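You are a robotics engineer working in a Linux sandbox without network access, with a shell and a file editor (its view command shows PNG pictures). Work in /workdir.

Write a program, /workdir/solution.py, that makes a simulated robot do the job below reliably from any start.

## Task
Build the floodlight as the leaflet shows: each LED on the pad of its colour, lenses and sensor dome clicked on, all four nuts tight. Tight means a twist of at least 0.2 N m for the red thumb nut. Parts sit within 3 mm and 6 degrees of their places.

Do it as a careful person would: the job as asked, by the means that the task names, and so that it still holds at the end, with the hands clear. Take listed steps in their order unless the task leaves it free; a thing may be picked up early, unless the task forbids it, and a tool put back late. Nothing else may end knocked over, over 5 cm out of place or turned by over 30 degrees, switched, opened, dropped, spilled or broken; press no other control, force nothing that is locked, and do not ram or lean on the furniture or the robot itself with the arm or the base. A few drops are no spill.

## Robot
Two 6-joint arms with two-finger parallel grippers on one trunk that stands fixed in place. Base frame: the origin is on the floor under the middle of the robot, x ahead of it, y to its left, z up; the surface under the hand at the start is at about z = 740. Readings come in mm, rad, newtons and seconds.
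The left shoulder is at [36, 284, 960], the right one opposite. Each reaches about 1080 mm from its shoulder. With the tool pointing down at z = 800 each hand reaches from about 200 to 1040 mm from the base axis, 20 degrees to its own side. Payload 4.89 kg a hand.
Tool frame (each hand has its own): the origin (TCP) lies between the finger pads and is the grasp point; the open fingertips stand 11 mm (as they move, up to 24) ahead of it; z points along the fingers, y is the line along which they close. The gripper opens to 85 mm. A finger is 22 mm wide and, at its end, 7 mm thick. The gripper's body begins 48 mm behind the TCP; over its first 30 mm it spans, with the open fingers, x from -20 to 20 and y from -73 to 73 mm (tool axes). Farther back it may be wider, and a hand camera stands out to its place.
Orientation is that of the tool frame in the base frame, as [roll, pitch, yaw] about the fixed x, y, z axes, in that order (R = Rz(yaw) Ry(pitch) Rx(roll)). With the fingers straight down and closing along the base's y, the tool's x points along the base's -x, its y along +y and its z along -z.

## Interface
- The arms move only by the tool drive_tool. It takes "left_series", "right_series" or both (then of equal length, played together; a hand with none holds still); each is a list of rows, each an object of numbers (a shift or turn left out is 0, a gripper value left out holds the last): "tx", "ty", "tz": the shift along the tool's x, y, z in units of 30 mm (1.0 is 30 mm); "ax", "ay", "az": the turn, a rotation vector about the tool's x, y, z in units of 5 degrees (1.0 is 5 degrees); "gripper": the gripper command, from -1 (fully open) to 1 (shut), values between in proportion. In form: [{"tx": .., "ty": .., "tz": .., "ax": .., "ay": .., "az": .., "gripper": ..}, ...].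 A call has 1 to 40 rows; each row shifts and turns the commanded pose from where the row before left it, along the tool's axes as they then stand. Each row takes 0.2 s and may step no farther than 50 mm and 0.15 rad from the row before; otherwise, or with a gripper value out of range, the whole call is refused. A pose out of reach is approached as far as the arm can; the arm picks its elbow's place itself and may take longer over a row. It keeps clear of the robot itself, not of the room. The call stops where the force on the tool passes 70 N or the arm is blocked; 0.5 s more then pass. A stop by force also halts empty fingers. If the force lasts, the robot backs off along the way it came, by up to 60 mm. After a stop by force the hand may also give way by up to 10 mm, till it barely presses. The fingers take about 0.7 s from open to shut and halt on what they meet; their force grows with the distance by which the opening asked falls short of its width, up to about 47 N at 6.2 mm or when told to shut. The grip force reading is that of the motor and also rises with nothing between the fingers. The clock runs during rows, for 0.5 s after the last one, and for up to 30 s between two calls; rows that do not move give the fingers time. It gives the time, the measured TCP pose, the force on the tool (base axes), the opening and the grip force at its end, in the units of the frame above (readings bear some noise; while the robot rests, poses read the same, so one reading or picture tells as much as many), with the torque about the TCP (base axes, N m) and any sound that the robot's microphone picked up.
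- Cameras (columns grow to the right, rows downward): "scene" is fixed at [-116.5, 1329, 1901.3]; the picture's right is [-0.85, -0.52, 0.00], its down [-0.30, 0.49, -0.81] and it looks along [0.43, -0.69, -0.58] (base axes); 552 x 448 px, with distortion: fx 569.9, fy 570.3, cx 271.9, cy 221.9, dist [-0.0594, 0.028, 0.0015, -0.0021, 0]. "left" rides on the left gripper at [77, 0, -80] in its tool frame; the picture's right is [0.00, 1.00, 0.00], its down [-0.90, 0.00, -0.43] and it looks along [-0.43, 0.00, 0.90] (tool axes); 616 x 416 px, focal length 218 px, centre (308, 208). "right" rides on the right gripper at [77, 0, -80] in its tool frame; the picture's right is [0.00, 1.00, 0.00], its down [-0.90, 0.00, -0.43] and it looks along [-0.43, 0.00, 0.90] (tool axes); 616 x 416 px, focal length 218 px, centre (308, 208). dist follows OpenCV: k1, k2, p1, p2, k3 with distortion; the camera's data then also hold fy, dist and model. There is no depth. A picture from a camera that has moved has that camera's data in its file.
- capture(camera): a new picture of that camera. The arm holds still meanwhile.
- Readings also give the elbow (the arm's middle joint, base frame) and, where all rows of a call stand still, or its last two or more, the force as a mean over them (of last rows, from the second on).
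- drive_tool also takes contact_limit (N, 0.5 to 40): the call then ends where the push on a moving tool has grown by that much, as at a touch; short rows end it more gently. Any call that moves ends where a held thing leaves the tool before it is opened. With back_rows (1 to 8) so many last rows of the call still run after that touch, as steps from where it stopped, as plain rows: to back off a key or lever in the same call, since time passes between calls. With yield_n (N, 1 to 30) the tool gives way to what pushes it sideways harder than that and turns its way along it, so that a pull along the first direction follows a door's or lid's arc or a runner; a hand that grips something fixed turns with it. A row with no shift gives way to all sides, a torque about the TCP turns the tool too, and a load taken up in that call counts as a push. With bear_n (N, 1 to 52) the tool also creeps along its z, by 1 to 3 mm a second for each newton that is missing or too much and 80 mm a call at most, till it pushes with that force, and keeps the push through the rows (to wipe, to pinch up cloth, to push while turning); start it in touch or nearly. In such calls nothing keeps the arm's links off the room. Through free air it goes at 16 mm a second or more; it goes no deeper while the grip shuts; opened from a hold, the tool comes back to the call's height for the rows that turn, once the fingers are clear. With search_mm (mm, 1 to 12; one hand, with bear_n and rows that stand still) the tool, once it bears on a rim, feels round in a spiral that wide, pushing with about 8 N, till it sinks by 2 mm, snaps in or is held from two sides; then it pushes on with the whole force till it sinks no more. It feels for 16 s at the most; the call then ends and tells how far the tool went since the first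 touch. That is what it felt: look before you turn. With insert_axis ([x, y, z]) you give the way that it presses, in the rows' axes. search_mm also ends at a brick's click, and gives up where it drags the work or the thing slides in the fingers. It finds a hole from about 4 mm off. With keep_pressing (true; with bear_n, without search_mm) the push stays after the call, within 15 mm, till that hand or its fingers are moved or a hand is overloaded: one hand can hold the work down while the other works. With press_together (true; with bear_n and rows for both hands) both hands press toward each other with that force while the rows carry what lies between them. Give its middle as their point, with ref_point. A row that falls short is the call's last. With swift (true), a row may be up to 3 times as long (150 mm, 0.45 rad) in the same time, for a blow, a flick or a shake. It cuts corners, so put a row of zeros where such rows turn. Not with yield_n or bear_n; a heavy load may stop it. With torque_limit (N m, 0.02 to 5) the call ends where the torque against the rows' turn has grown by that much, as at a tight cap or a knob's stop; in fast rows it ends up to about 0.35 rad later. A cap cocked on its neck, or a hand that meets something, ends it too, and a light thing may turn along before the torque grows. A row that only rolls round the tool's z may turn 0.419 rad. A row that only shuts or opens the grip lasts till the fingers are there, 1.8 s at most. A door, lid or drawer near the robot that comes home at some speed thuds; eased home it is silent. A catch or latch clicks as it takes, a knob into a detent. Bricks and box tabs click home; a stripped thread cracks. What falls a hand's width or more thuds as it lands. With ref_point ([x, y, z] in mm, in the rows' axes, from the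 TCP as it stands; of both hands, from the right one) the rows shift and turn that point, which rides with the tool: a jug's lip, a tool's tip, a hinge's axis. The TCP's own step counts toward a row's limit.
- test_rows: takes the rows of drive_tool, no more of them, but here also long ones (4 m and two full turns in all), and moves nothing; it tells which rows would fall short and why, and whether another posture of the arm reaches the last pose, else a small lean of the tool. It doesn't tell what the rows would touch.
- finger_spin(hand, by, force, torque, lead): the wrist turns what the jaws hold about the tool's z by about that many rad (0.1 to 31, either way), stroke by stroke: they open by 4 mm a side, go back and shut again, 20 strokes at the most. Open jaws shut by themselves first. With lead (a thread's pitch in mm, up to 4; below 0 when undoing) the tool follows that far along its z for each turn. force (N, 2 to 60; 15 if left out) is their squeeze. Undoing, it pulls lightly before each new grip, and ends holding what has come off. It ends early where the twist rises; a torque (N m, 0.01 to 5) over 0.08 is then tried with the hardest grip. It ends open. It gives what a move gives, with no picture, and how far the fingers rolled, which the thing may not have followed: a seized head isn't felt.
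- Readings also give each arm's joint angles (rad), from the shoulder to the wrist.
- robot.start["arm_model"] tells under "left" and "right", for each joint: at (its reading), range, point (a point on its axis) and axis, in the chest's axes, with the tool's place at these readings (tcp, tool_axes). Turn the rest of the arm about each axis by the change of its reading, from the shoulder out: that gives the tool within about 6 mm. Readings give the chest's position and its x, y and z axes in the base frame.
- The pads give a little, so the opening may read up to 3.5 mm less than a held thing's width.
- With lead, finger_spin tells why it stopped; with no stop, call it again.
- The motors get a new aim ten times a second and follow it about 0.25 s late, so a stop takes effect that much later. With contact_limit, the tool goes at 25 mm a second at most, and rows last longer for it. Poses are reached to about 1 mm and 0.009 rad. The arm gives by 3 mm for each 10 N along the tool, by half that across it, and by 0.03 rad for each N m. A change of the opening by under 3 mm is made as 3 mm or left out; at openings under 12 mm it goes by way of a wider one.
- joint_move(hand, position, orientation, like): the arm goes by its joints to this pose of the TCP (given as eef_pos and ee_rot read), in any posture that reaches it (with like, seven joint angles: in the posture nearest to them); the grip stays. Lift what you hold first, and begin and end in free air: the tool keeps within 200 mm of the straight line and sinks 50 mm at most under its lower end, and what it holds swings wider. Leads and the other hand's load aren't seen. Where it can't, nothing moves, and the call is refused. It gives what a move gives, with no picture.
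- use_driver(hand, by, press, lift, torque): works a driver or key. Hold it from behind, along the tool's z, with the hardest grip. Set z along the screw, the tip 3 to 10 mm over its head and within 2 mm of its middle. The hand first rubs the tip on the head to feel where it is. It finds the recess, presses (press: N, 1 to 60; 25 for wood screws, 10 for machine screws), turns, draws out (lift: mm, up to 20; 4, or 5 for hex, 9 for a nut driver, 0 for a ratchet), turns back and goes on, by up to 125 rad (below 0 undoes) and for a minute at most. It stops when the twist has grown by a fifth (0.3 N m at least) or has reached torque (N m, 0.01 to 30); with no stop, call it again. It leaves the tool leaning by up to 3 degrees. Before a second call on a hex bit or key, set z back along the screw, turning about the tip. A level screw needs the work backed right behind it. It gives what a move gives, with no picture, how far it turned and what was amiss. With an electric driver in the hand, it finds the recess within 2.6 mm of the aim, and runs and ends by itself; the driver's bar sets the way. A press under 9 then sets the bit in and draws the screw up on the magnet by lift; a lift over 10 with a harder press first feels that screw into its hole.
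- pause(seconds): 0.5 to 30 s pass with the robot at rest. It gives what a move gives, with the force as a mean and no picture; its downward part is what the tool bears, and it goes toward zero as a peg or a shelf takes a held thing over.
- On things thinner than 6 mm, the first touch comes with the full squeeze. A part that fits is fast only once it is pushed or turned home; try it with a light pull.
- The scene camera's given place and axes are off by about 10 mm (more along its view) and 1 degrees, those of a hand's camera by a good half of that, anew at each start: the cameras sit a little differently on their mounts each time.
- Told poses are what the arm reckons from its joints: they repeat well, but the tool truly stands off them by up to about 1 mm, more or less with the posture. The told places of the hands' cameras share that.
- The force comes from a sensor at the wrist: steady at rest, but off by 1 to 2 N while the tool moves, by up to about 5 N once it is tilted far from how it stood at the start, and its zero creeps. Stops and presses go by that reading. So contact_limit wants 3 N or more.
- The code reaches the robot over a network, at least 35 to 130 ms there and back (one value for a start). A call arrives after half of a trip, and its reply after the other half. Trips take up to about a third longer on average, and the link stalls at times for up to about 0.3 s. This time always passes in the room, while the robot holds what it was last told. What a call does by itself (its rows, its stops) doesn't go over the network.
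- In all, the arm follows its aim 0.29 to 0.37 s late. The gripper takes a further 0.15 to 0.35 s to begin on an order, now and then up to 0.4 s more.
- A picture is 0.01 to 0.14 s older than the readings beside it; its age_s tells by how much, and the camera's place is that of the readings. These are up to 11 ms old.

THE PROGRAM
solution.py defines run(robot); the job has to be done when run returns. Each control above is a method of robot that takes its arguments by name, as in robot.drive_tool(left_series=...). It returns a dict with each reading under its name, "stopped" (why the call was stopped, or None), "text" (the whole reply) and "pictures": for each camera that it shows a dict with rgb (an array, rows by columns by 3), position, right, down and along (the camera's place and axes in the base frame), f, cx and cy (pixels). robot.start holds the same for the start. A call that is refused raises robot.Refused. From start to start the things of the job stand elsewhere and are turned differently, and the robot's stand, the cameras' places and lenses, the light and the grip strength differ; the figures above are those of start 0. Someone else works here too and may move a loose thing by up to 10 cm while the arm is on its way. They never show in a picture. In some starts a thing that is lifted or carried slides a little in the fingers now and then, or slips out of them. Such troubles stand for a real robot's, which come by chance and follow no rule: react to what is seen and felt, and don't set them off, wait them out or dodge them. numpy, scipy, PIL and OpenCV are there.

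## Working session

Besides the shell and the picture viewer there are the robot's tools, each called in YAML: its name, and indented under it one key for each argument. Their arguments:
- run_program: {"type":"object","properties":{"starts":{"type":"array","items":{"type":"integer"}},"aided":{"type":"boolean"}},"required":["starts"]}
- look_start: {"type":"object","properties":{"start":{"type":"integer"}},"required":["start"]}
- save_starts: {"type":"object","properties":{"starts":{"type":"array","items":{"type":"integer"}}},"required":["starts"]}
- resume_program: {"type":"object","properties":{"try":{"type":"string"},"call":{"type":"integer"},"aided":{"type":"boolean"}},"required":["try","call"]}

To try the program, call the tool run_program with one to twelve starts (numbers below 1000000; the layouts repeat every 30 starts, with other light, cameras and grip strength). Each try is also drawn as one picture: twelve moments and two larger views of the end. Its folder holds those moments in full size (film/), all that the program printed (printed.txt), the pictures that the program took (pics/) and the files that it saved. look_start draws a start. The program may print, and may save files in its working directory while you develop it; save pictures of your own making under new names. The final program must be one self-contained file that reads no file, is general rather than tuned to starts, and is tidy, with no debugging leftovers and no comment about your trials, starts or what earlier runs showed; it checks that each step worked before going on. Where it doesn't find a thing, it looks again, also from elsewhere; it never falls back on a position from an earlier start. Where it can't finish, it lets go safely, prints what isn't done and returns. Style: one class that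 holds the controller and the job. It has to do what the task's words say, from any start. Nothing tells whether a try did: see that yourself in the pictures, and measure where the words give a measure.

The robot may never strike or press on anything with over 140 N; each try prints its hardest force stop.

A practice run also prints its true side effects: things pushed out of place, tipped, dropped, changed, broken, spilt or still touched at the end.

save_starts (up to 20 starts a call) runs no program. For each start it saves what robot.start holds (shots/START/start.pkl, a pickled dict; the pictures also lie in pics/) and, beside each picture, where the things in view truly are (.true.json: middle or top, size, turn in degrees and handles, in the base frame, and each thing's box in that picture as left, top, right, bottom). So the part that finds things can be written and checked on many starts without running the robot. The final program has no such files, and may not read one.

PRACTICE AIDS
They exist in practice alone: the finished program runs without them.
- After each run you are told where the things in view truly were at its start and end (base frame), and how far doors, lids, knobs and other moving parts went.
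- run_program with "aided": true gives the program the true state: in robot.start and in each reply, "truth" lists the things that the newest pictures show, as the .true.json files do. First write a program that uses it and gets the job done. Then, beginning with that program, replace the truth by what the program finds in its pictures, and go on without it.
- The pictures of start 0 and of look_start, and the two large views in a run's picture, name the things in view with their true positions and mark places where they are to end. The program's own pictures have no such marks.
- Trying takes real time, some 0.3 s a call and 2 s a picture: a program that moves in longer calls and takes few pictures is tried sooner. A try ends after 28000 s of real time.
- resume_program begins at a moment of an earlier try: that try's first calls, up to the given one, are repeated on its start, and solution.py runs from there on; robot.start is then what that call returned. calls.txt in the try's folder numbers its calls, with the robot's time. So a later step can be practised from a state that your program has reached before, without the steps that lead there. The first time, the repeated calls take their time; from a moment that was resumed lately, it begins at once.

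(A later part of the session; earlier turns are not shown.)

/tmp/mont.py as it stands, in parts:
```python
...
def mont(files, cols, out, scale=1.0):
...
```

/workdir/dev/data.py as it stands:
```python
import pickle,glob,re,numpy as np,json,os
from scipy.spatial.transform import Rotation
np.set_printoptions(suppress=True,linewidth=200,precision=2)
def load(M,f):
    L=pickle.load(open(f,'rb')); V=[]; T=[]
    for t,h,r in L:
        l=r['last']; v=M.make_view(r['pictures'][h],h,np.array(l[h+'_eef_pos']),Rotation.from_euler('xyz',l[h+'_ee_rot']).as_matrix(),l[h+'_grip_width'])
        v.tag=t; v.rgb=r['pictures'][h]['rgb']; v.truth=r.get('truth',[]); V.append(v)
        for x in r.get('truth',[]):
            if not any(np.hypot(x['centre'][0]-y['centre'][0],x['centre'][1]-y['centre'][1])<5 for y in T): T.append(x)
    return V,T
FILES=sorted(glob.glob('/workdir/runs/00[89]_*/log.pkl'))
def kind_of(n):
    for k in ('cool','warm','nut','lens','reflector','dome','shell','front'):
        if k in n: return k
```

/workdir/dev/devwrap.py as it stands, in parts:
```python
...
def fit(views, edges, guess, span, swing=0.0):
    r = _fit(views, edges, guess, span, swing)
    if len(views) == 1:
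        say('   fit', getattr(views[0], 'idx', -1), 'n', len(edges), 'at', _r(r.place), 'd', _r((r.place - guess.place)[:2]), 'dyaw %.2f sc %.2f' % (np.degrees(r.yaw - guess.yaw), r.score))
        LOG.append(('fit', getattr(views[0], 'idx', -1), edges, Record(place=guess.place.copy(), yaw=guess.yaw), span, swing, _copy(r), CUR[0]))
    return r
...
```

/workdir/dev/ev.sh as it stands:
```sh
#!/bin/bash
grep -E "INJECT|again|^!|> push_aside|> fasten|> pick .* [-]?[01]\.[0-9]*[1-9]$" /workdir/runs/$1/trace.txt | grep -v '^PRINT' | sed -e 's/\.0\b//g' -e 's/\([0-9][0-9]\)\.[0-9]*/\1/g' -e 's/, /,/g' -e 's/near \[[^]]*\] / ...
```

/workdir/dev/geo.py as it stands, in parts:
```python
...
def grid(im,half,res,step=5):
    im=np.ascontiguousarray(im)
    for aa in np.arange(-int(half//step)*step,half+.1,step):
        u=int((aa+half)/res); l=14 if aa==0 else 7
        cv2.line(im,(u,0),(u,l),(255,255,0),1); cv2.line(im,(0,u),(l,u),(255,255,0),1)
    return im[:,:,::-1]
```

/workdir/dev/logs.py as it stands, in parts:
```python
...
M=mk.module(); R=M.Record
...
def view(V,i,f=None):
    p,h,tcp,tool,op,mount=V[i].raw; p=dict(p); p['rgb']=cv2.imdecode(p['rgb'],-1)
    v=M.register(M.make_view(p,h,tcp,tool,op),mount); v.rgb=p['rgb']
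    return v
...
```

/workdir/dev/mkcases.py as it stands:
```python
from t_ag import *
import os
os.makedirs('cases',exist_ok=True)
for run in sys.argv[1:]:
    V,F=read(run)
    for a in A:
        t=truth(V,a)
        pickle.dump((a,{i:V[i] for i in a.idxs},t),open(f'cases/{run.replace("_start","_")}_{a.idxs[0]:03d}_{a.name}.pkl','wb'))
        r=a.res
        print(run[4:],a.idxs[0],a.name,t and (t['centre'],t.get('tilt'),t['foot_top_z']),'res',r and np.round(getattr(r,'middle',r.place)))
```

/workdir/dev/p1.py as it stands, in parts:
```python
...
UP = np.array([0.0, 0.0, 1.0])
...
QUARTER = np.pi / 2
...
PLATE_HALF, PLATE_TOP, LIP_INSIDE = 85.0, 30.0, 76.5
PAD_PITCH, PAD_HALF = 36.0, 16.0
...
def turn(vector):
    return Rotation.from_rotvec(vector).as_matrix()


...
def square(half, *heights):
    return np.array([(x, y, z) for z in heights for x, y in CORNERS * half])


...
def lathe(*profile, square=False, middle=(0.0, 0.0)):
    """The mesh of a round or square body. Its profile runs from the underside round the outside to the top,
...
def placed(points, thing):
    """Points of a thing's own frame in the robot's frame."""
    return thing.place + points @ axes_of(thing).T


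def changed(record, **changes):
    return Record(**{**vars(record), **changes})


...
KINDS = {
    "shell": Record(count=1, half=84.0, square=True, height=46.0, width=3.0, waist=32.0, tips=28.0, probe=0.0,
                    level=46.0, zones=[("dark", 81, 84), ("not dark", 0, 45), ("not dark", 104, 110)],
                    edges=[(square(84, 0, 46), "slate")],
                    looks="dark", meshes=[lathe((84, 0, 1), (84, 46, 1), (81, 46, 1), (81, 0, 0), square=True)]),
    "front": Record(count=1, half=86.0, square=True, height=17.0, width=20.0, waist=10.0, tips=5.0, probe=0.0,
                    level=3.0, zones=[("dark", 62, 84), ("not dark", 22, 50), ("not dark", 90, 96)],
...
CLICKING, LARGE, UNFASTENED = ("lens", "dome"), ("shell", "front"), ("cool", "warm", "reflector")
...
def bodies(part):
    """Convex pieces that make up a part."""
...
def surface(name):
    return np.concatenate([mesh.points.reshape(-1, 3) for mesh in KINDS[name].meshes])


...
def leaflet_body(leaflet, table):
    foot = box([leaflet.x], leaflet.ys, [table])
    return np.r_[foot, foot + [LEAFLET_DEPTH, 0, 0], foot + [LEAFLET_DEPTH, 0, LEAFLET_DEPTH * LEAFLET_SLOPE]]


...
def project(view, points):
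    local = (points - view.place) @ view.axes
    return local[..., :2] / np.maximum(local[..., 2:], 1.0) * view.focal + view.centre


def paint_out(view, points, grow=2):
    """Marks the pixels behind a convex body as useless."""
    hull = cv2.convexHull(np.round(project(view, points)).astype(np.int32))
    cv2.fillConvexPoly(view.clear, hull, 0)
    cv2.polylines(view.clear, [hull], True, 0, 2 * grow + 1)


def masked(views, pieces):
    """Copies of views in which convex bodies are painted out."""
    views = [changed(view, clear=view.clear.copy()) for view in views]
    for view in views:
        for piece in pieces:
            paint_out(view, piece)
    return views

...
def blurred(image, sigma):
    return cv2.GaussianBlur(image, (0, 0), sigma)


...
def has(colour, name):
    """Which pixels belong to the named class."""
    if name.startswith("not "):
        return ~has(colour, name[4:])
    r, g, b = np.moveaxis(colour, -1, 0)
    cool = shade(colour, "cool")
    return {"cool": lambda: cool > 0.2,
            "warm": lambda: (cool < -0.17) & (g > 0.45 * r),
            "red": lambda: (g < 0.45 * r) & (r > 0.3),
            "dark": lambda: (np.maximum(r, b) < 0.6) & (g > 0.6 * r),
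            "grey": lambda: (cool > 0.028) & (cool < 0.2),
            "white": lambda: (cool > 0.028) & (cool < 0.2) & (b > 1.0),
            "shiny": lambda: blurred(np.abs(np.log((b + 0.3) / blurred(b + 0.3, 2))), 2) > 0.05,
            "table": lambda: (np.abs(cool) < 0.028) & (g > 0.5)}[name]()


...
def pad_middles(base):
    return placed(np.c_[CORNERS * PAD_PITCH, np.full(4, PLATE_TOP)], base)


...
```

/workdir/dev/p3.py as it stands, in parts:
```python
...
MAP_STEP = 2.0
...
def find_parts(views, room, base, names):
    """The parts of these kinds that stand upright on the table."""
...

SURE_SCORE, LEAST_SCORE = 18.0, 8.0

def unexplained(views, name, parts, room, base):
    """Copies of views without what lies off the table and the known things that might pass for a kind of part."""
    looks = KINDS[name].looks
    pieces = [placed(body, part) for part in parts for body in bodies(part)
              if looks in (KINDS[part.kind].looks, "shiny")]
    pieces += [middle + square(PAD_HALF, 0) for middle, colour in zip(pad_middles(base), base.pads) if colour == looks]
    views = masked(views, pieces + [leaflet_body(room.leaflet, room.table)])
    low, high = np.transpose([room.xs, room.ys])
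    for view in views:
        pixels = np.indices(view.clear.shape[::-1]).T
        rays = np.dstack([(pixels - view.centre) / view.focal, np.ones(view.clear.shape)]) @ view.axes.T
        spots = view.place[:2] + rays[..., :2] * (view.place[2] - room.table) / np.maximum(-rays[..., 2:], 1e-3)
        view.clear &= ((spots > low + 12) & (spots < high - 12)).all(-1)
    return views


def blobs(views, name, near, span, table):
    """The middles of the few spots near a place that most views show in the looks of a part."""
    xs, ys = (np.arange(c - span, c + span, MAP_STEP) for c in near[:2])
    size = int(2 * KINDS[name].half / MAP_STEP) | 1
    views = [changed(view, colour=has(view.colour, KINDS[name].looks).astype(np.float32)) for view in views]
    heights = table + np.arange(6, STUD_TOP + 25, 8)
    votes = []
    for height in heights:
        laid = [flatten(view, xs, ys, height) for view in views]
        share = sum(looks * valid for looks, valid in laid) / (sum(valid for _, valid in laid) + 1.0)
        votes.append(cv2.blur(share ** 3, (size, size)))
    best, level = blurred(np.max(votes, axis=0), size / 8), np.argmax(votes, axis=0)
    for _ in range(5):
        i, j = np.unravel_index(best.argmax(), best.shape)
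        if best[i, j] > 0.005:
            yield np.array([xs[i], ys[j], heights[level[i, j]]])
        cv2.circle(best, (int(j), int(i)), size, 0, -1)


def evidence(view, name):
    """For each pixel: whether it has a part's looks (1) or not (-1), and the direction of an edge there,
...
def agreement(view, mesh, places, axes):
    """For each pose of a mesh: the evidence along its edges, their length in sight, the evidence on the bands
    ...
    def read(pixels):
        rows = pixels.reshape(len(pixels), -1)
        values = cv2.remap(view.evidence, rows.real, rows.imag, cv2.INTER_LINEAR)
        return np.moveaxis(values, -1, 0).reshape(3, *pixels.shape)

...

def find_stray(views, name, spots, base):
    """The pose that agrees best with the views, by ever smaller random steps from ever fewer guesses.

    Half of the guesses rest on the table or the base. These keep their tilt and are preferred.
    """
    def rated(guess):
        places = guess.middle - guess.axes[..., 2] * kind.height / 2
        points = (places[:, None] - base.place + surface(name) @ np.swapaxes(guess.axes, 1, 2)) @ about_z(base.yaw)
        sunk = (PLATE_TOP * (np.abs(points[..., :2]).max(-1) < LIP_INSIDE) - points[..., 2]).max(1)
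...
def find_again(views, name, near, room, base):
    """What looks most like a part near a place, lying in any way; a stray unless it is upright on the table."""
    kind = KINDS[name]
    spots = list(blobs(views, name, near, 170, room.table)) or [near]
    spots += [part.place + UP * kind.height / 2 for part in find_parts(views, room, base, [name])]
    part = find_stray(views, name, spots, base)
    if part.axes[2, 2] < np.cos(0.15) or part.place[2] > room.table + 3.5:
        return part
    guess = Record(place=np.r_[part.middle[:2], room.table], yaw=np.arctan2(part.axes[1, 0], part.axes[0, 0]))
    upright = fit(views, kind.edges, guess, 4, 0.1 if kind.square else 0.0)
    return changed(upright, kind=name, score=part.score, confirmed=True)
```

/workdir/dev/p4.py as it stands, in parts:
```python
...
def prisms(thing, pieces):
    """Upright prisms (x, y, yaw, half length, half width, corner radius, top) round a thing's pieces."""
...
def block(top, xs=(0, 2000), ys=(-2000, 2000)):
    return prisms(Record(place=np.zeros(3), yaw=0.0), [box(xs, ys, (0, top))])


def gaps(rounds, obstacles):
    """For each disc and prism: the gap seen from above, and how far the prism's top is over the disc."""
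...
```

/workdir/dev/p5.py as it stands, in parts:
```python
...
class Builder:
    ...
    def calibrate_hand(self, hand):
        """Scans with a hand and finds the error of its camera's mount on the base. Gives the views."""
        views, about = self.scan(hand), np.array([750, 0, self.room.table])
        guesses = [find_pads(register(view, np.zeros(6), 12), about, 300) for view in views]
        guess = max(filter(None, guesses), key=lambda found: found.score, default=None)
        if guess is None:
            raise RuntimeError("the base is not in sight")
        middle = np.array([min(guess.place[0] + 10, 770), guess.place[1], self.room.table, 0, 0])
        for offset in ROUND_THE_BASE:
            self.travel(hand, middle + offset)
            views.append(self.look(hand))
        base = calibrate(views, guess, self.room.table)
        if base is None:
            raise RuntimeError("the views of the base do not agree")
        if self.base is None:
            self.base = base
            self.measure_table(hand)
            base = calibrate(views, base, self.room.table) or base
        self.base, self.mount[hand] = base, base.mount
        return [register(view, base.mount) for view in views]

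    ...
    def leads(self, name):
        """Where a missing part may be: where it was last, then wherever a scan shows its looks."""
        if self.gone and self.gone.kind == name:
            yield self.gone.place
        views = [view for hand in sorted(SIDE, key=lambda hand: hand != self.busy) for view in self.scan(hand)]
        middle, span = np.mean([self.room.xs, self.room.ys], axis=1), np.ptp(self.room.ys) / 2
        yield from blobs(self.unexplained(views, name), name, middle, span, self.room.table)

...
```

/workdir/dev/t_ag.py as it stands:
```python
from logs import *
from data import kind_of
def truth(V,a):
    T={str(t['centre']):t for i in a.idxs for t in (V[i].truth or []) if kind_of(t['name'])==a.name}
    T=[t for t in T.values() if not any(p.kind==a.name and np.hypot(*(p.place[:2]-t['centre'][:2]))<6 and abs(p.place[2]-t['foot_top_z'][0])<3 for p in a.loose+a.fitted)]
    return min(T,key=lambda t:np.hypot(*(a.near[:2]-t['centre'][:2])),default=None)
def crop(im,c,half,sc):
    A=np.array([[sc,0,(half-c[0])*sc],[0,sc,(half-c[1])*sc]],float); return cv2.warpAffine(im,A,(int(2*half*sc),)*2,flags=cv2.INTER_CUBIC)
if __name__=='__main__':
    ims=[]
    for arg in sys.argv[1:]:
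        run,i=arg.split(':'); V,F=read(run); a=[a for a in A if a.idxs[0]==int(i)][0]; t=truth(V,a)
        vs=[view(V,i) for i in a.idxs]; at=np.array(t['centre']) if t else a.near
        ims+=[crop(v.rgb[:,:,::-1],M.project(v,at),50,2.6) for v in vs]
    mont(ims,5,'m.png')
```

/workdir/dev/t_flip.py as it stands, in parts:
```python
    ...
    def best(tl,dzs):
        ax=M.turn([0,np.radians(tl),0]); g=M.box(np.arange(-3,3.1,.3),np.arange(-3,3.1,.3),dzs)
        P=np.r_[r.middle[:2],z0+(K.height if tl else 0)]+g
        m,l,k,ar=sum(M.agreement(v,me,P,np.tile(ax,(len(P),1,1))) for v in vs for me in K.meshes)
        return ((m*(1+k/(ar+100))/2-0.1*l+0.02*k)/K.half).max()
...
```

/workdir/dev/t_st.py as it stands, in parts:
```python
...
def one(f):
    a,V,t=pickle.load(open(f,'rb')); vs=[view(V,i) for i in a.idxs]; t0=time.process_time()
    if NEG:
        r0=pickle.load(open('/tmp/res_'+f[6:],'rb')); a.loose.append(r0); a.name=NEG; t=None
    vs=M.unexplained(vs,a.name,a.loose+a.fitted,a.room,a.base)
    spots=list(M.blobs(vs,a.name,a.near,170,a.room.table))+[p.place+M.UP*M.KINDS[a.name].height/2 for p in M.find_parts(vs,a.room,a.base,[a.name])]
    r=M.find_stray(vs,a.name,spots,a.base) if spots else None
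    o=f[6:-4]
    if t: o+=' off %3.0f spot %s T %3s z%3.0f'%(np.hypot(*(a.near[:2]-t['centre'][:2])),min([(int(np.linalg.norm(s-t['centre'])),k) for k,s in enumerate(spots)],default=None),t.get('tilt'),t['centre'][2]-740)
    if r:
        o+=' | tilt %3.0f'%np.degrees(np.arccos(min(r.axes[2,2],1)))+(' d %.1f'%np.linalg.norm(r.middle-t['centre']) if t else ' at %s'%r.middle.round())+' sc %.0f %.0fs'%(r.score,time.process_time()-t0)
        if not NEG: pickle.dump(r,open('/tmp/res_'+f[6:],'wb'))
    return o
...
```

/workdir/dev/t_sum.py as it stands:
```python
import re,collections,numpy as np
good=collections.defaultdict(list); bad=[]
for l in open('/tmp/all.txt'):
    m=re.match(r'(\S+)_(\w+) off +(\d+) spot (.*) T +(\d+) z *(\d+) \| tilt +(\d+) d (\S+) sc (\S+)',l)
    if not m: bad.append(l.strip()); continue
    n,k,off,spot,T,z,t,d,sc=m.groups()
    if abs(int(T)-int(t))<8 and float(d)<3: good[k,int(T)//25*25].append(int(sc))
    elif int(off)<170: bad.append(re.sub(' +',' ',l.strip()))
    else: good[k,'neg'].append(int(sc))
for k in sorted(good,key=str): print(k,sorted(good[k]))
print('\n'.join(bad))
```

run_program:
  starts: [103,104,109,110]
  aided: true

```text
start 103: the program ran to its end; ended at 2218 s after 997 calls; force stops 0; side effects: none; picture: runs/023_start103/film.png
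truly, at the start (base frame, mm): warm flood led middle [370.0, 13.0, 746.0], turned -66.0 degrees; flood reflector middle [601.0, 251.0, 756.0], turned 33.0 degrees; cool flood led middle [456.0, -92.0, 746.0], turned -141.0 degrees; flood reflector middle [794.0, 405.0, 756.0], turned 135.0 degrees; warm flood led middle [492.0, 1.0, 746.0], turned 169.0 degrees; flood reflector middle [452.0, 322.0, 756.0], turned -5.0 degrees; cool flood led middle [602.0, -154.0, 746.0], turned 33.0 degrees; flood reflector middle [502.0, 137.0, 756.0], turned -5.0 degrees; floodlight shell middle [745.0, 245.0, 763.0], turned -90.0 degrees; floodlight front middle [739.0, -257.0, 748.0], turned -91.0 degrees; flood lens middle [514.0, -177.0, 745.0], turned -95.0 degrees; red thumb nut middle [656.0, 406.0, 747.0], turned -149.0 degrees; flood lens middle [641.0, -410.0, 745.0], turned -80.0 degrees; red thumb nut middle [715.0, 363.0, 747.0], turned -172.0 degrees; flood lens middle [569.0, -250.0, 745.0], turned -91.0 degrees; red thumb nut middle [711.0, -424.0, 747.0], turned -35.0 degrees
truly, at the end (base frame, mm): warm flood led middle [370.0, 13.0, 746.0], turned -66.0 degrees; flood reflector middle [559.0, 284.0, 756.0], turned 5.0 degrees; cool flood led middle [456.0, -92.0, 746.0], turned -141.0 degrees; flood reflector middle [805.0, 424.0, 758.0], turned 142.0 degrees; warm flood led middle [786.0, 299.0, 746.0], turned 166.0 degrees; flood reflector middle [452.0, 322.0, 756.0], turned -5.0 degrees; cool flood led middle [602.0, -154.0, 746.0], turned 33.0 degrees; flood reflector middle [545.0, 404.0, 756.0], turned 2.0 degrees; floodlight shell middle [745.0, 245.0, 763.0], turned -90.0 degrees; floodlight front middle [739.0, -257.0, 748.0], turned -91.0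 degrees; flood lens middle [797.0, -261.0, 749.0], turned -86.0 degrees; red thumb nut middle [656.0, 406.0, 747.0], turned -149.0 degrees; flood lens middle [641.0, -410.0, 745.0], turned -80.0 degrees; red thumb nut middle [715.0, 363.0, 747.0], turned -172.0 degrees; flood lens middle [795.0, -214.0, 752.0], turned -99.0 degrees; red thumb nut middle [711.0, -424.0, 747.0], turned -35.0 degrees
The floodlight is built.
calls 997 sim 2218 s real 1658 s retries 0

start 104: the program ran to its end; ended at 1418 s after 641 calls; force stops 0; side effects: none; picture: runs/023_start104/film.png
truly, at the start (base frame, mm): warm flood led middle [454.0, -93.0, 746.0], turned 1.0 degrees; flood reflector middle [665.0, 269.0, 756.0], turned 3.0 degrees; cool flood led middle [888.0, 43.0, 746.0], turned 55.0 degrees; flood reflector middle [863.0, 428.0, 756.0], turned -40.0 degrees; warm flood led middle [571.0, 135.0, 746.0], turned -55.0 degrees; flood reflector middle [499.0, 320.0, 756.0], turned -157.0 degrees; cool flood led middle [560.0, 43.0, 746.0], turned -72.0 degrees; flood reflector middle [664.0, 153.0, 756.0], turned 105.0 degrees; floodlight shell middle [838.0, 273.0, 763.0], turned -89.0 degrees; floodlight front middle [837.0, -234.0, 748.0], turned -94.0 degrees; flood lens middle [600.0, -66.0, 745.0], turned -91.0 degrees; red thumb nut middle [716.0, 341.0, 747.0], turned 102.0 degrees; flood lens middle [446.0, -166.0, 745.0], turned -65.0 degrees; red thumb nut middle [959.0, 335.0, 747.0], turned -124.0 degrees; flood lens middle [885.0, -63.0, 745.0], turned -104.0 degrees; red thumb nut middle [643.0, -214.0, 747.0], turned -103.0 degrees
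truly, at the end (base frame, mm): warm flood led middle [454.0, -93.0, 746.0], turned 1.0 degrees; flood reflector middle [665.0, 269.0, 756.0], turned 3.0 degrees; cool flood led middle [888.0, 43.0, 746.0], turned 55.0 degrees; flood reflector middle [863.0, 428.0, 756.0], turned -40.0 degrees; warm flood led middle [571.0, 135.0, 746.0], turned -55.0 degrees; flood reflector middle [499.0, 320.0, 756.0], turned -157.0 degrees; cool flood led middle [560.0, 43.0, 746.0], turned -72.0 degrees; flood reflector middle [664.0, 153.0, 756.0], turned 105.0 degrees; floodlight shell middle [838.0, 273.0, 763.0], turned -89.0 degrees; floodlight front middle [848.0, -294.0, 748.0], turned -92.0 degrees; flood lens middle [876.0, -272.0, 749.0], turned 3.0 degrees; red thumb nut middle [716.0, 341.0, 747.0], turned 102.0 degrees; flood lens middle [843.0, 242.0, 745.0], turned -63.0 degrees; red thumb nut middle [959.0, 335.0, 747.0], turned -124.0 degrees; flood lens middle [885.0, -62.0, 745.0], turned -102.0 degrees; red thumb nut middle [894.0, 337.0, 747.0], turned -45.0 degrees
Stopped: the step failed each time. Not fitted: cool, warm, cool, warm, reflector, reflector, reflector, reflector, lens, lens, lens, shell, front, nut, nut, nut, nut, dome.
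Trouble while taking the hands clear: there is no room to put the shell part down.
calls 641 sim 1418 s real 1064 s retries 10

start 109: the program ran to its end; ended at 366 s after 183 calls; force stops 0; side effects: none; picture: runs/023_start109/film.png
truly, at the start (base frame, mm): warm flood led middle [491.0, -3.0, 746.0], turned 17.0 degrees; flood reflector middle [379.0, 203.0, 756.0], turned -117.0 degrees; cool flood led middle [533.0, 229.0, 746.0], turned 49.0 degrees; flood reflector middle [525.0, 370.0, 756.0], turned -94.0 degrees; warm flood led middle [327.0, -217.0, 746.0], turned 40.0 degrees; flood reflector middle [604.0, 254.0, 756.0], turned -102.0 degrees; cool flood led middle [512.0, -82.0, 746.0], turned 156.0 degrees; flood reflector middle [405.0, 82.0, 756.0], turned -24.0 degrees; floodlight shell middle [745.0, 245.0, 763.0], turned -90.0 degrees; floodlight front middle [730.0, -197.0, 748.0], turned -100.0 degrees; flood lens middle [364.0, -51.0, 745.0], turned 169.0 degrees; red thumb nut middle [765.0, 426.0, 747.0], turned 118.0 degrees; flood lens middle [555.0, -311.0, 745.0], turned 149.0 degrees; red thumb nut middle [517.0, 76.0, 747.0], turned -15.0 degrees; flood lens middle [535.0, -198.0, 745.0], turned 9.0 degrees; red thumb nut middle [470.0, -408.0, 747.0], turned -23.0 degrees
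truly, at the end (base frame, mm): warm flood led middle [491.0, -3.0, 746.0], turned 17.0 degrees; cool flood led middle [533.0, 229.0, 746.0], turned 49.0 degrees; flood reflector middle [543.0, 373.0, 758.0], turned -86.0 degrees; warm flood led middle [327.0, -217.0, 746.0], turned 40.0 degrees; flood reflector middle [443.0, 415.0, 756.0], turned 129.0 degrees; cool flood led middle [512.0, -82.0, 746.0], turned 156.0 degrees; flood reflector middle [405.0, 82.0, 756.0], turned -24.0 degrees; floodlight shell middle [745.0, 245.0, 763.0], turned -90.0 degrees; floodlight front middle [730.0, -197.0, 748.0], turned -100.0 degrees; flood lens middle [364.0, -51.0, 745.0], turned 169.0 degrees; red thumb nut middle [765.0, 426.0, 747.0], turned 118.0 degrees; flood lens middle [555.0, -311.0, 745.0], turned 149.0 degrees; red thumb nut middle [725.0, 238.0, 747.0], turned -29.0 degrees; flood lens middle [535.0, -198.0, 745.0], turned 9.0 degrees; red thumb nut middle [470.0, -408.0, 747.0], turned -23.0 degrees; flood lens middle [922.0, -314.0, 745.0], turned 155.0 degrees
Stopped: the step failed each time. Not fitted: cool, warm, cool, warm, reflector, reflector, reflector, reflector, lens, lens, lens, lens, shell, front, nut, nut, nut, nut, dome.
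Trouble while taking the hands clear: the left arm did not get to its goal: None.
Trouble while taking the hands clear: the left arm did not get to its goal: None.
calls 183 sim 366 s real 296 s retries 10

start 110: the program ran to its end; ended at 1625 s after 747 calls; force stops 0; side effects: none; picture: runs/023_start110/film.png
truly, at the start (base frame, mm): warm flood led middle [597.0, -12.0, 746.0], turned -125.0 degrees; flood reflector middle [615.0, 191.0, 756.0], turned 111.0 degrees; cool flood led middle [493.0, 2.0, 746.0], turned -10.0 degrees; flood reflector middle [554.0, 356.0, 756.0], turned -163.0 degrees; warm flood led middle [638.0, -292.0, 746.0], turned 43.0 degrees; flood reflector middle [406.0, 152.0, 756.0], turned 147.0 degrees; cool flood led middle [468.0, -146.0, 746.0], turned -34.0 degrees; flood reflector middle [539.0, 104.0, 756.0], turned 116.0 degrees; floodlight shell middle [807.0, 245.0, 763.0], turned -77.0 degrees; floodlight front middle [845.0, -265.0, 748.0], turned -90.0 degrees; flood lens middle [596.0, -101.0, 745.0], turned 147.0 degrees; red thumb nut middle [748.0, 87.0, 747.0], turned 63.0 degrees; flood lens middle [655.0, -407.0, 745.0], turned 73.0 degrees; red thumb nut middle [652.0, 326.0, 747.0], turned 93.0 degrees; flood lens middle [689.0, -204.0, 745.0], turned 23.0 degrees; red thumb nut middle [930.0, -468.0, 747.0], turned -32.0 degrees
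truly, at the end (base frame, mm): warm flood led middle [597.0, -12.0, 746.0], turned -125.0 degrees; flood reflector middle [453.0, 413.0, 756.0], turned 59.0 degrees; cool flood led middle [493.0, 2.0, 746.0], turned -10.0 degrees; flood reflector middle [570.0, 374.0, 758.0], turned -172.0 degrees; warm flood led middle [638.0, -292.0, 746.0], turned 43.0 degrees; flood reflector middle [406.0, 152.0, 756.0], turned 147.0 degrees; cool flood led middle [468.0, -146.0, 746.0], turned -34.0 degrees; flood reflector middle [896.0, -290.0, 760.0], turned 113.0 degrees; floodlight shell middle [807.0, 245.0, 763.0], turned -77.0 degrees; floodlight front middle [845.0, -265.0, 748.0], turned -90.0 degrees; flood lens middle [500.0, -404.0, 745.0], turned 93.0 degrees; red thumb nut middle [575.0, -179.0, 747.0], turned 57.0 degrees; flood lens middle [653.0, -409.0, 745.0], turned 73.0 degrees; red thumb nut middle [710.0, 406.0, 747.0], turned 131.0 degrees; flood lens middle [689.0, -204.0, 745.0], turned 23.0 degrees; red thumb nut middle [930.0, -468.0, 747.0], turned -32.0 degrees
Stopped: the step failed each time. Not fitted: cool, warm, cool, warm, reflector, reflector, reflector, lens, lens, lens, lens, shell, front, nut, nut, nut, nut, dome.
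Trouble while taking the hands clear: the left arm did not get to its goal: None.
Trouble while taking the hands clear: the left arm did not get to its goal: None.
calls 747 sim 1625 s real 1262 s retries 10
```

```bash
cd /workdir/dev && python mkcases.py $(cd ../runs; ls -d 023_*) > /tmp/mk.txt; for s in 103 104 109 110; do echo "== $s"; ./ev.sh 023_start$s 70 | sed -E 's/^again ([0-9]+) [a-z]+ -> [^,]*,[^,]*,([0-9]+),([0-9]+),(.)[a-z]*,([0-9-]+) TRUE.*/\1:\4\3z\2s\5/; s/INJECT/\n/; s/ is not in sight/ unseen/; s/ arm did not get to its goal//; s/there is no room to put/no room/' | uniq | tr '\n' ' ' | sed 's/  */ /g; s/ \([a-z]*@\)/\n\1/g' | cut -c1-330; echo; done; grep -B7 -m1 "did not get to its goal" ../runs/023_start109/trace.txt | cut -c1-150;  grep -B7 -m1 "did not get to its goal" ../runs/023_start110/trace.txt | cut -c1-150
```

```text
== 103

nut@base 26:s30z779s37 32:u0z740s43 ! OK
reflector@reflector 39:s61z757s25 45:u0z740s45 ! OK
lens@shell 52:s30z755s12 69:u0z740s5 74:s30z755s16 79:u0z740s49 ! OK
lens@front 86:s56z761s10 91:s71z830s4 108:u0z740s4 113:u0z740s4 118:s61z762s7 123:s73z764s8 128:s75z764s7 ! retry a lens unseen 133:s61z762s12 138:s71z836s5 155:u0z740s5 160:s79z773s15 165:s90z764s9 170:s61z762s7 175:s90z764s9 180:s79z765s8 185:s75z765s7 ! pick fingers did not close on lens part ! retry fingers did not close on 
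reflector@shell 239:s61z757s20 245:u0z740s46 ! OK
dome@shell 252:u0z740s24 257:u0z740s17 274:s90z755s8 279:s135z755s9 284:u0z740s18 289:u0z740s22 294:u0z740s17 299:u0z740s18 304:s135z755s12 309:u0z740s19 ! OK
nut@shell 316:u0z740s29 ! OK
dome@base 323:s61z788s23 329:s90z755s24 335:u0z740s28 ! OK
led@shell 342:u0z740s41 ! OK
lens@front 349:s104z769s15 354:s90z764s5 371:u0z740s4 376:u0z740s25 ! OK 

== 104

lens@front 26:s180z745s53 32:s90z764s47 38:u0z739s59 ! OK
lens@front 45:s180z745s9 62:s90z764s7 67:u0z739s8 72:s90z764s6 77:u0z739s4 82:s180z745s10 87:u0z739s7 ! pick fingers did not close on lens part ! retry fingers did not close on lens part 92:s90z764s8 109:s90z764s7 114:u0z739s8 119:s90z764s7 124:s108z764s9 129:s135z761s3 134:s180z745s10 ! pick fingers did not close on lens part !
nut@base 188:s13z778s37 194:u0z739s41 ! OK
lens@shell 201:u0z739s61 ! OK
dome@shell 208:u0z739s26 ! OK
nut@shell 215:s180z746s13 232:s180z746s17 237:s180z746s26 ! put_down no room shell down ! retry no room shell down ! put_down no room shell down ! retry no room shell down ! put_down no room shell down ! retry no room shell down ! LOST ! put_down no room shell down ! prep no room shell down ! put_down no room shell down 

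== 109

nut@base 26:s0z777s44 32:u0z740s44 ! OK
nut@shell 39:u0z740s44 ! OK
reflector@reflector 46:s61z757s25 ! put_down left: None ! retry left: None ! put_down left: None ! retry left: None ! put_down left: None ! retry left: None ! LOST ! put_down left: None ! prep left: None ! put_down left: None 

== 110

lens@lens 26:s21z753s30 32:u0z739s63 ! OK
nut@front 39:s3z750s39 45:u0z739s45 ! OK
reflector@front 52:s100z784s10 57:s90z781s8 74:s90z781s3 79:s90z781s6 84:s90z781s5 89:s99z786s11 94:s80z788s7 99:s98z794s6 ! retry a reflector unseen 104:s101z786s10 109:s90z781s7 126:s120z799s4 131:s95z780s5 136:s90z781s6 141:s110z793s7 146:s102z792s6 ! retry a reflector unseen 151:s72z792s10 156:s90z781s7 173:s90z781s4 178:s93
nut@shell 200:s180z746s45 205:s180z746s44 211:s90z752s28 217:u0z739s43 ! OK
dome@shell 224:s180z751s30 230:s90z754s24 236:u0z739s26 ! OK
dome@base 243:s61z788s22 249:u0z739s27 ! OK
reflector@reflector 256:s61z757s20 ! put_down left: None ! retry left: None ! put_down left: None ! retry left: None ! put_down left: None ! retry left: None ! LOST ! put_down left: None ! prep left: None ! put_down left: None 

   view 51 call 162
  163 335s l drive_ 4 {'contact_limit': 10} [583.8, 434.8, 800.7] F [0.1, 0.9, 0.0] w 49.6   
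  164 337s l drive_ 5  [583.5, 434.7, 814.8] F [-0.1, 0.3, -0.9] w 49.6   
  165 340s l drive_ 13  [583.0, 434.5, 815.1] F [-0.3, -0.7, -0.9] w 49.6   
< load [10.43, -0.32, -44.19] 0.0
> put_down left . .
  166 343s l drive_ 13  [434.5, 410.4, 800.7] F [-0.6, 0.6, -1.9] w 49.6   
! put_down the left arm did not get to its goal: None
   view 261 call 726
  727 1594s l drive_ 4 {'contact_limit': 10} [597.2, 455.1, 800.3] F [0.9, -0.8, -0.9] w 49.6   
  728 1596s l drive_ 5  [597.4, 455.0, 815.2] F [0.9, -0.6, 0.0] w 49.6   
  729 1600s l drive_ 13  [597.8, 454.6, 814.9] F [-1.3, -0.4, -0.8] w 49.6   
< load [10.63, 0.15, -43.82] 0.0
> put_down left . .
  730 1602s l drive_ 12  [443.7, 409.6, 799.5] F [-0.2, 0.7, -0.5] w 49.6   
! put_down the left arm did not get to its goal: None
```

```bash
cd /workdir/dev && sed -n '166,168p' ../runs/023_start109/calls.txt | cut -c1-420; grep "> pick" ../runs/023_start109/trace.txt | tail -1; cat > t_th.py <<'E'
from t_ag import *
ims=[]
for arg in sys.argv[1:]:
    n,k=arg.split(':'); a,V,t=pickle.load(open(glob.glob(f'cases/*{n}*')[0],'rb')); v=view(V,a.idxs[int(k)]); c=M.project(v,np.array(t['centre']))
    L=np.log(M.blurred(v.colour[...,1],0.7)+0.15); th=cv2.morphologyEx(L,cv2.MORPH_BLACKHAT,np.ones((13,13)))
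    ims+=[crop(v.rgb[:,:,::-1],c,70,1.5),crop(cv2.cvtColor((th*500).clip(0,255).astype(np.uint8),cv2.COLOR_GRAY2BGR),c,70,1.5)]
mont(ims,6,'m.png')
E
python t_th.py 103_086:0 103_086:2 103_086:4 104_045:0 104_045:2 104_045:3 100_080:2 110_052:1 110_052:3
```

```text
166 343.1 s drive_tool
167 344.4 s drive_tool
168 345.8 s drive_tool
> pick ('left', 'reflector', [584.02, 434.65, 780.31, 1.31, -0.45], 64.0, 1.2, 1.06)
```

View /workdir/dev/m.png

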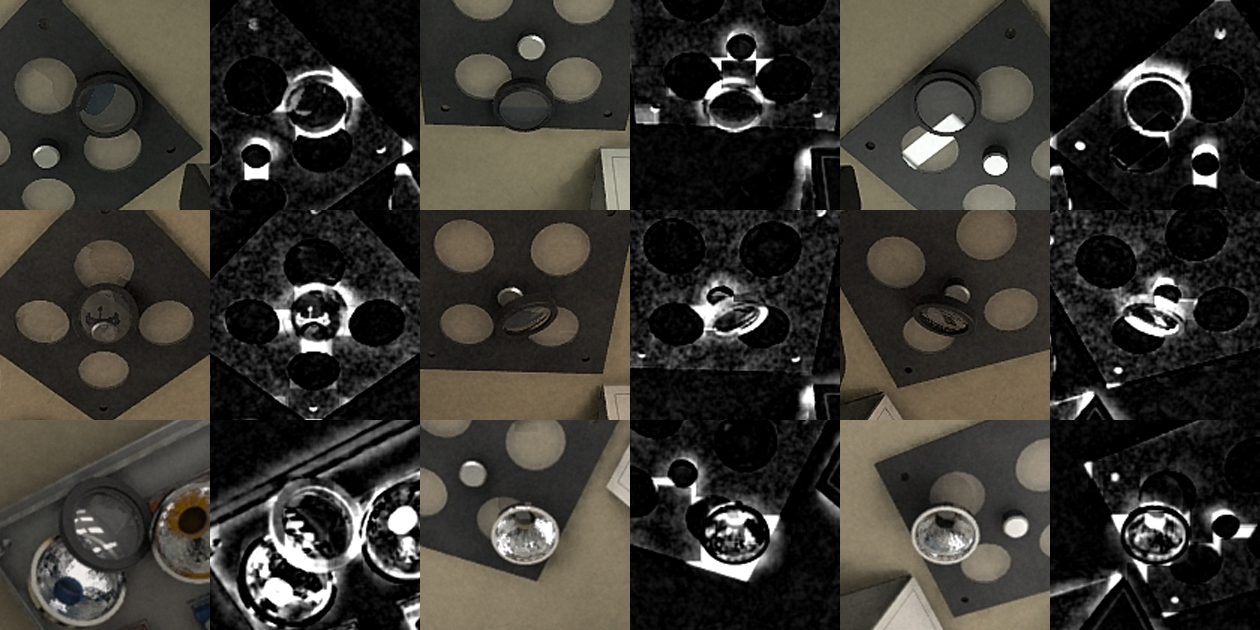

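```bash
cd /workdir/dev && export OMP_NUM_THREADS=1 OPENBLAS_NUM_THREADS=1; python - <<'E'
s=open('p1.py').read()
s=s.replace('''def paint_out(view, points, grow=2):
    """Marks the pixels behind a convex body as useless."""
    hull = cv2.convexHull(np.round(project(view, points)).astype(np.int32))
    cv2.fillConvexPoly(view.clear, hull, 0)
    cv2.polylines(view.clear, [hull], True, 0, 2 * grow + 1)


def masked(views, pieces):
    """Copies of views in which convex bodies are painted out."""
    views = [changed(view, clear=view.clear.copy()) for view in views]
    for view in views:
        for piece in pieces:
            paint_out(view, piece)
''','''def paint_out(view, points, grow=2, filled=True):
    """Marks the pixels behind a convex body, or only along its outline, as useless."""
    hull = cv2.convexHull(np.round(project(view, points)).astype(np.int32))
    cv2.polylines(view.clear, [hull], True, 0, 2 * grow + 1)
    if filled:
        cv2.fillConvexPoly(view.clear, hull, 0)


def masked(views, pieces, filled=True):
    """Copies of views in which convex bodies are painted out."""
    views = [changed(view, clear=view.clear.copy()) for view in views]
    for view in views:
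        for piece in pieces:
            paint_out(view, piece, filled=filled)
''')
s=s.replace('''                   looks="dark",
                   meshes=[lathe((22''','''                   looks="narrow",
                   meshes=[lathe((22''')
s=s.replace('''            "table": lambda''','''            "narrow": lambda: has(colour, "dark") & (
                cv2.morphologyEx(np.log(blurred(g, 0.7) + 0.15), cv2.MORPH_BLACKHAT, np.ones((21, 21))) > 0.15),
            "table": lambda''')
open('p1.py','w').write(s)
s=open('p3.py').read()
i=s.index("    looks = KINDS[name].looks\n"); j=s.index("    low, high = np.transpose")
s=s[:i]+'''    alike = {"reflector": set(KINDS) - set(LARGE), "dome": ["reflector"], "shell": LARGE, "front": LARGE}
    pieces = [placed(body, part) for part in parts if part.kind in alike.get(name, [name]) for body in bodies(part)]
    pieces += [middle + square(PAD_HALF, 0) for middle, colour in zip(pad_middles(base), base.pads) if colour == name]
    lines = [placed(body, part) for part in parts if part.kind in LARGE
             for body in bodies(part) + [body for body, _ in KINDS[part.kind].edges]]
    lines += [placed(square(half, PLATE_TOP + 3), base) for half in (PLATE_HALF - 2, LIP_INSIDE + 1)]
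    views = masked(masked(views, lines, filled=False), pieces + [leaflet_body(room.leaflet, room.table)])
'''+s[j:]
s=s.replace('''def blobs(views, name, near, span, table):
    """The middles of the few spots near a place that most views show in the looks of a part."""''','''def blobs(views, name, near, span, table, count, apart):
    """The spots near a place, well apart, that most views show in the looks of a part."""''')
s=s.replace("    for _ in range(5):\n        i, j = np.unravel_index(best.argmax()","    for _ in range(count):\n        i, j = np.unravel_index(best.argmax()").replace("cv2.circle(best, (int(j), int(i)), size, 0, -1)","cv2.circle(best, (int(j), int(i)), int(apart / MAP_STEP), 0, -1)")
s=s.replace("blobs(views, name, near, 170, room.table)","blobs(views, name, near, 170, room.table, 20, 30)").replace("SURE_SCORE, LEAST_SCORE = 18.0, 8.0","SURE_SCORE, LEAST_SCORE = 17.0, 11.0")
open('p3.py','w').write(s)
s=open('p5.py').read()
s=s.replace("middle, span, self.room.table)","middle, span, self.room.table, 6, 110)")
open('p5.py','w').write(s)
s=open('t_st.py').read()
s=s.replace("170,a.room.table)","170,a.room.table,20,30)")
open('t_st.py','w').write(s)
E
ls cases | wc -l; timeout 570 python t_st.py lens shell > /tmp/all.txt; python t_sum.py | sed 's/_lens off//; s/ spot//; s/^02._//' | paste - - | cut -c1-200
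```

```text
269
('lens', 'neg') [-1, 0, 1, 1, 1, 2, 2, 3, 3, 4, 4, 5, 5, 5, 6, 6, 6, 6, 7, 8, 8, 8, 9, 18, 20, 24, 27, 28, 28]	('lens', 0) [22, 29, 29, 36, 44, 50, 52, 54, 54, 55, 55, 57, 57, 57, 58, 59, 59, 59, 61, 
('lens', 175) [20, 21, 49, 53, 55, 62, 64]	('lens', 25) [14, 18, 18, 20, 22, 22, 25, 25, 25, 25, 25, 26, 26, 34]
('lens', 75) [38, 46, 47, 47, 47, 48, 52]	('shell', 0) [34, 66, 78, 79]
('shell', 25) [61]	91_179 317 None T  90 z 25
91_184 317 None T  90 z 25	100_117 150 (33, 18) T 42 z 48 | tilt 135 d 97.6 sc 2 7s
93_049 0 (1, 20) T 0 z 5 | tilt 180 d 2.6 sc 48 7s	93_055 47 (1, 20) T 0 z 5 | tilt 180 d 2.5 sc 46 7s
103_052_lens | tilt   0 at [691. 244. 746.] sc 40 7s	103_069_lens | tilt  92 at [1042. -204.  803.] sc 0 7s
103_074_lens | tilt   0 at [691. 244. 746.] sc 39 7s	103_079_lens | tilt   0 at [691. 244. 746.] sc 41 7s
103_086 45 (11, 0) T 180 z 9 | tilt 0 d 3.7 sc 26 7s	103_113 141 (11, 0) T 180 z 9 | tilt 0 d 3.6 sc 23 7s
103_133 45 (4, 1) T 180 z 9 | tilt 0 d 3.6 sc 25 7s	103_160 138 (14, 0) T 180 z 9 | tilt 0 d 3.5 sc 22 7s
103_190 167 (11, 0) T 180 z 9 | tilt 0 d 3.8 sc 24 7s	103_212 143 (13, 0) T 180 z 9 | tilt 0 d 3.6 sc 21 7s
104_045 7 (9, 0) T 29 z 18 | tilt 152 d 2.7 sc 22 7s	104_092 63 (22, 1) T 0 z 9 | tilt 173 d 5.5 sc 10 7s
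104_109 90 (25, 1) T 0 z 9 | tilt 180 d 6.7 sc 8 7s	104_114 121 (9, 7) T 0 z 9 | tilt 180 d 5.7 sc 12 7s
104_119 88 (26, 0) T 0 z 9 | tilt 175 d 4.7 sc 10 7s	104_129 57 (24, 0) T 0 z 9 | tilt 0 d 8.8 sc 9 7s
104_134 126 (15, 7) T 0 z 9 | tilt 180 d 7.0 sc 14 7s	104_139 92 (22, 1) T 0 z 9 | tilt 180 d 4.5 sc 15 7s
104_156 87 (24, 1) T 0 z 9 | tilt 180 d 4.7 sc 10 7s	104_161 122 (22, 1) T 0 z 9 | tilt 180 d 5.3 sc 14 7s
104_166  89 (24, 0) T   0 z  9 | tilt nan d 5.4 sc 12 7s	104_176 156 (26, 0) T 0 z 9 | tilt 180 d 7.3 sc 11 8s
104_181 61 (18, 6) T 0 z 9 | tilt 180 d 4.9 sc 12 7s	110_026 6 (10, 0) T 24 z 13 | tilt 155 d 3.3 sc 30 7s/workdir/dev/t_st.py:19: RuntimeWarning: invalid value encountered in arccos
  o+=' | tilt %3.0f'%np.degrees(np.arccos(min(r.axes[2,2],1)))+(' d %.1f'%np.linalg.norm(r.middle-t['centre']) if t else ' at %s'%r.middle.round())+' sc %.0f %.0fs'%(r.score,time.process_time()-t0)
```

```bash
cd /workdir/dev && export OMP_NUM_THREADS=1 OPENBLAS_NUM_THREADS=1; python - <<'E'
s=open('p3.py').read()
i=s.index("def find_stray(")
s=s[:i]+'''def find_stray(views, name, spots, floors):
    """The pose that agrees best with the views, by ever smaller random steps from ever fewer guesses.

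    The guesses compete in groups of one tilt. Those that rest on a floor keep their tilt, and are preferred.
    """
    def rated(guess):
        places = guess.middle - guess.axes[..., 2] * kind.height / 2
        points = places[:, None] + surface(name)[::2] @ np.swapaxes(guess.axes, 1, 2)
        aside, over = gaps(np.pad(points, ((0, 0), (0, 0), (0, 1))), floors)
        sunk = np.where(aside < 0, over, -1e3).max((1, 2))
        places[:, 2] += np.where(guess.resting, sunk, sunk.clip(0))
        matched, length, looks, area = sum(agreement(view, mesh, places, guess.axes)
                                           for view in views for mesh in kind.meshes)
        weight = (1 + looks / (area + 100)) * np.where(guess.resting, 0.5, 0.43)
        score = (weight * matched - 0.1 * length + 0.02 * looks) / kind.half
        return changed(guess, place=places, middle=places + guess.axes[..., 2] * kind.height / 2, score=score)

    kind, random, sharp = KINDS[name], np.random.default_rng(0), [evidence(view, name) for view in views]
    rests, free = ((0,), (5, 15, 30)) if name in LARGE else ((0, 61 if name == "reflector" else 90, 180),
                                                             (10, 40, 90, 140, 170))
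    tilts = np.radians(rests + free)
    group, spot, yaw = (grid.ravel() for grid in np.meshgrid(
        range(len(tilts)), range(len(spots)), np.radians(np.arange(0, 360, 24)), indexing="ij"))
    angles = np.c_[yaw, tilts[group], random.uniform(0, QUARTER, len(yaw)) * (group >= len(rests))]
    best = Record(middle=np.array(spots)[spot], axes=Rotation.from_euler("ZYZ", angles).as_matrix(),
                  resting=group < len(rests))
    for steps, reach, sigma, keep in ((15, 6.0, 3.0, 60), (40, 5.0, 2.0, 20), (50, 2.5, 1.0, 4), (90, 0.8, 0.5, 1)):
        views = [changed(view, evidence=blurred(image, sigma)) for view, image in zip(views, sharp)]
        best = rated(best)
        size = (steps, len(best.score), 6)
        for step in reach * random.normal(size=size) * (random.random(size) < 0.4):
            step[best.resting, 3:5] = 0
            trial = rated(changed(best, middle=best.middle + step[:, :3],
                                  axes=turn(step[:, 3:] / kind.half) @ best.axes))
            better = trial.score > best.score
            for key, values in vars(best).items():
                values[better] = getattr(trial, key)[better]
        ranks = np.argsort(np.argsort(-best.score.reshape(len(tilts), -1))).ravel()
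        best = Record(**{key: values[ranks < keep] for key, values in vars(best).items()})
    return Record(kind=name, **{key: values[best.score.argmax()] for key, values in vars(best).items()})


def find_again(views, name, near, parts, room, base):
    """What looks most like a part near a place and is none of the known parts; a stray unless it stands upright
    on the table."""
    kind, views = KINDS[name], unexplained(views, name, parts, room, base)
    spots = list(blobs(views, name, near, 170, room.table, 20, 30)) or [near]
    spots += [part.place + UP * kind.height / 2 for part in find_parts(views, room, base, [name])]
    floors = block(room.table) + prisms(base, [square(LIP_INSIDE, 0, PLATE_TOP)])
    floors += [row for part in parts if part.kind == "front" for row in prisms(part, bodies(part)[:1])]
    part = find_stray(views, name, spots, floors)
    if part.axes[2, 2] < np.cos(0.1) or part.place[2] > room.table + 2:
        return part
    guess = Record(place=np.r_[part.middle[:2], room.table], yaw=np.arctan2(part.axes[1, 0], part.axes[0, 0]))
    upright = fit(views, kind.edges, guess, 4, 0.1 if kind.square else 0.0)
    return changed(upright, kind=name, score=part.score, confirmed=True)
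'''
open('p3.py','w').write(s)
s=open('t_st.py').read()
i=s.index("    vs=M.unexplained"); j=s.index("    o=f[6:-4]")
s=s[:i]+'''    K=[]; M.find_stray=lambda *x:K.append((x[2],FS(*x))) or K[0][1]
    M.find_again(vs,a.name,a.near,a.loose+a.fitted,a.room,a.base); spots,r=K[0]
'''+s[j:]
s=s.replace("def one","FS=M.find_stray\ndef one").replace("min(r.axes[2,2],1)","np.clip(r.axes[2,2],-1,1)")
open('t_st.py','w').write(s)
E
cd cases; rm 023_104_{109,114,119,124,129,134,139,156,161,166,171,176,181}_lens.pkl 023_103_{133,138,155,165,170,175,180,185,190,212}_lens.pkl 022_100_{166,171,176,181,186}_lens.pkl 023_110_{126,131,136,141,146,151,156,173,178}_reflector.pkl 2>/dev/null; cd ..; timeout 570 python t_st.py lens > /tmp/all.txt; python t_sum.py | sed 's/_lens off//; s/ spot//; s/^02._//' | paste - - | cut -c1-200
```

```text
('lens', 'neg') [0, 0, 0, 1, 1, 2, 2, 2, 2, 2, 3, 3, 6, 6, 7, 7, 7, 9, 20, 27, 27, 29]	('lens', 0) [22, 28, 29, 30, 35, 42, 48, 50, 52, 53, 54, 54, 55, 55, 57, 57, 57, 58, 59, 59, 59, 61, 63, 69, 74]
('lens', 175) [22, 29, 49, 53, 55, 62, 64]	('lens', 25) [10, 14, 18, 21, 22, 22, 25, 25, 34]
('lens', 75) [38, 46, 47, 47, 47, 48, 52]	100_117 150 (33, 18) T 42 z 48 | tilt 144 d 101.4 sc 1 6s
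103_052_lens | tilt   0 at [691. 244. 746.] sc 40 6s	103_069_lens | tilt   0 at [ 906. -151.  746.] sc 0 6s
103_074_lens | tilt   0 at [691. 244. 746.] sc 39 6s	103_079_lens | tilt   0 at [691. 244. 746.] sc 41 6s
103_113 141 (11, 0) T 180 z 9 | tilt 0 d 1.5 sc 26 6s	103_160 138 (14, 0) T 180 z 9 | tilt 0 d 3.0 sc 21 6s
104_045 7 (9, 0) T 29 z 18 | tilt 153 d 2.5 sc 22 5s	104_062 72 (14, 0) T 29 z 18 | tilt 152 d 2.2 sc 18 5s
104_092 63 (22, 1) T 0 z 9 | tilt 172 d 5.6 sc 10 5s	
```

```bash
cd /workdir/dev && export OMP_NUM_THREADS=1 OPENBLAS_NUM_THREADS=1; timeout 575 python t_st.py reflector dome nut shell > /tmp/all.txt; python t_sum.py | sed 's/ off//; s/ spot//; s/^02._//; s/  */ /g' | paste - - | cut -c1-200
```

```text
('dome', 0) [26]	('nut', 0) [20, 21, 30, 37, 37, 41, 43, 43, 43, 43, 43, 44, 44, 45, 45, 47, 49]
('nut', 175) [13, 16, 21, 44, 45]	('nut', 75) [28]
('reflector', 'neg') [0, 0, 0, 0, 0, 1, 1, 1, 1, 2, 2, 3, 4, 4, 4, 4, 5, 5, 5]	('reflector', 0) [30, 30, 31, 42, 42, 45, 45, 45, 46, 46, 46, 47, 47, 49, 49, 50]
('reflector', 175) [22, 26]	('reflector', 25) [18, 20]
('reflector', 50) [16, 16, 16, 18, 20, 20, 21, 21, 23, 23, 24, 24, 27, 30]	('shell', 0) [34, 66, 78, 79]
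('shell', 25) [62]	103_039_reflector 4 (18, 1) T 61 z 18 | tilt 61 d 56.5 sc 25 6s
109_046_reflector 4 (17, 5) T 61 z 18 | tilt 61 d 56.7 sc 25 6s	110_256_reflector 8 (18, 1) T 61 z 18 | tilt 61 d 66.8 sc 20 6s
95_029_dome | tilt 0 at [596. 28. 752.] sc 27 3s	95_034_dome | tilt 0 at [596. 28. 752.] sc 28 4s
103_252_dome | tilt 0 at [734. 191. 752.] sc 20 3s	103_257_dome | tilt 0 at [734. 191. 752.] sc 17 4s
103_274_dome | tilt 90 at [731. 195. 755.] sc 7 2s	103_279_dome | tilt 48 at [735. 192. 759.] sc 8 2s
103_284_dome | tilt 0 at [734. 191. 752.] sc 18 4s	103_289_dome | tilt 0 at [734. 191. 752.] sc 19 3s
103_294_dome | tilt 0 at [734. 191. 752.] sc 17 4s	103_299_dome | tilt 0 at [734. 191. 752.] sc 17 4s
103_304_dome | tilt 137 at [735. 190. 755.] sc 9 3s	103_309_dome | tilt 0 at [734. 191. 752.] sc 19 4s
103_323_dome | tilt 8 at [685. 41. 784.] sc 22 3s	103_329_dome | tilt 90 at [445. 167. 755.] sc 24 4s
103_335_dome | tilt 0 at [455. 180. 752.] sc 27 3s	104_208_dome | tilt 0 at [877. 301. 752.] sc 26 3s
110_224_dome | tilt 180 at [837. 217. 752.] sc 30 4s	110_230_dome | tilt 90 at [500. 243. 755.] sc 24 2s
110_236_dome | tilt 0 at [499. 240. 752.] sc 26 2s	110_243_dome | tilt 115 at [796. -41. 787.] sc 19 3s
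94_170_nut | tilt 3 at [767. -53. 833.] sc 18 4s	99_136_nut | tilt 4 at [582. -54. 832.] sc 21 4s
99_143_nut | tilt 5 at [581. -54. 832.] sc 19 4s	103_026_nut | tilt 32 at [581. 12. 780.] sc 22 3s
103_032_nut | tilt 0 at [379. 135. 747.] sc 43 3s	103_316_nut | tilt 0 at [684. 219. 747.] sc 25 3s
```

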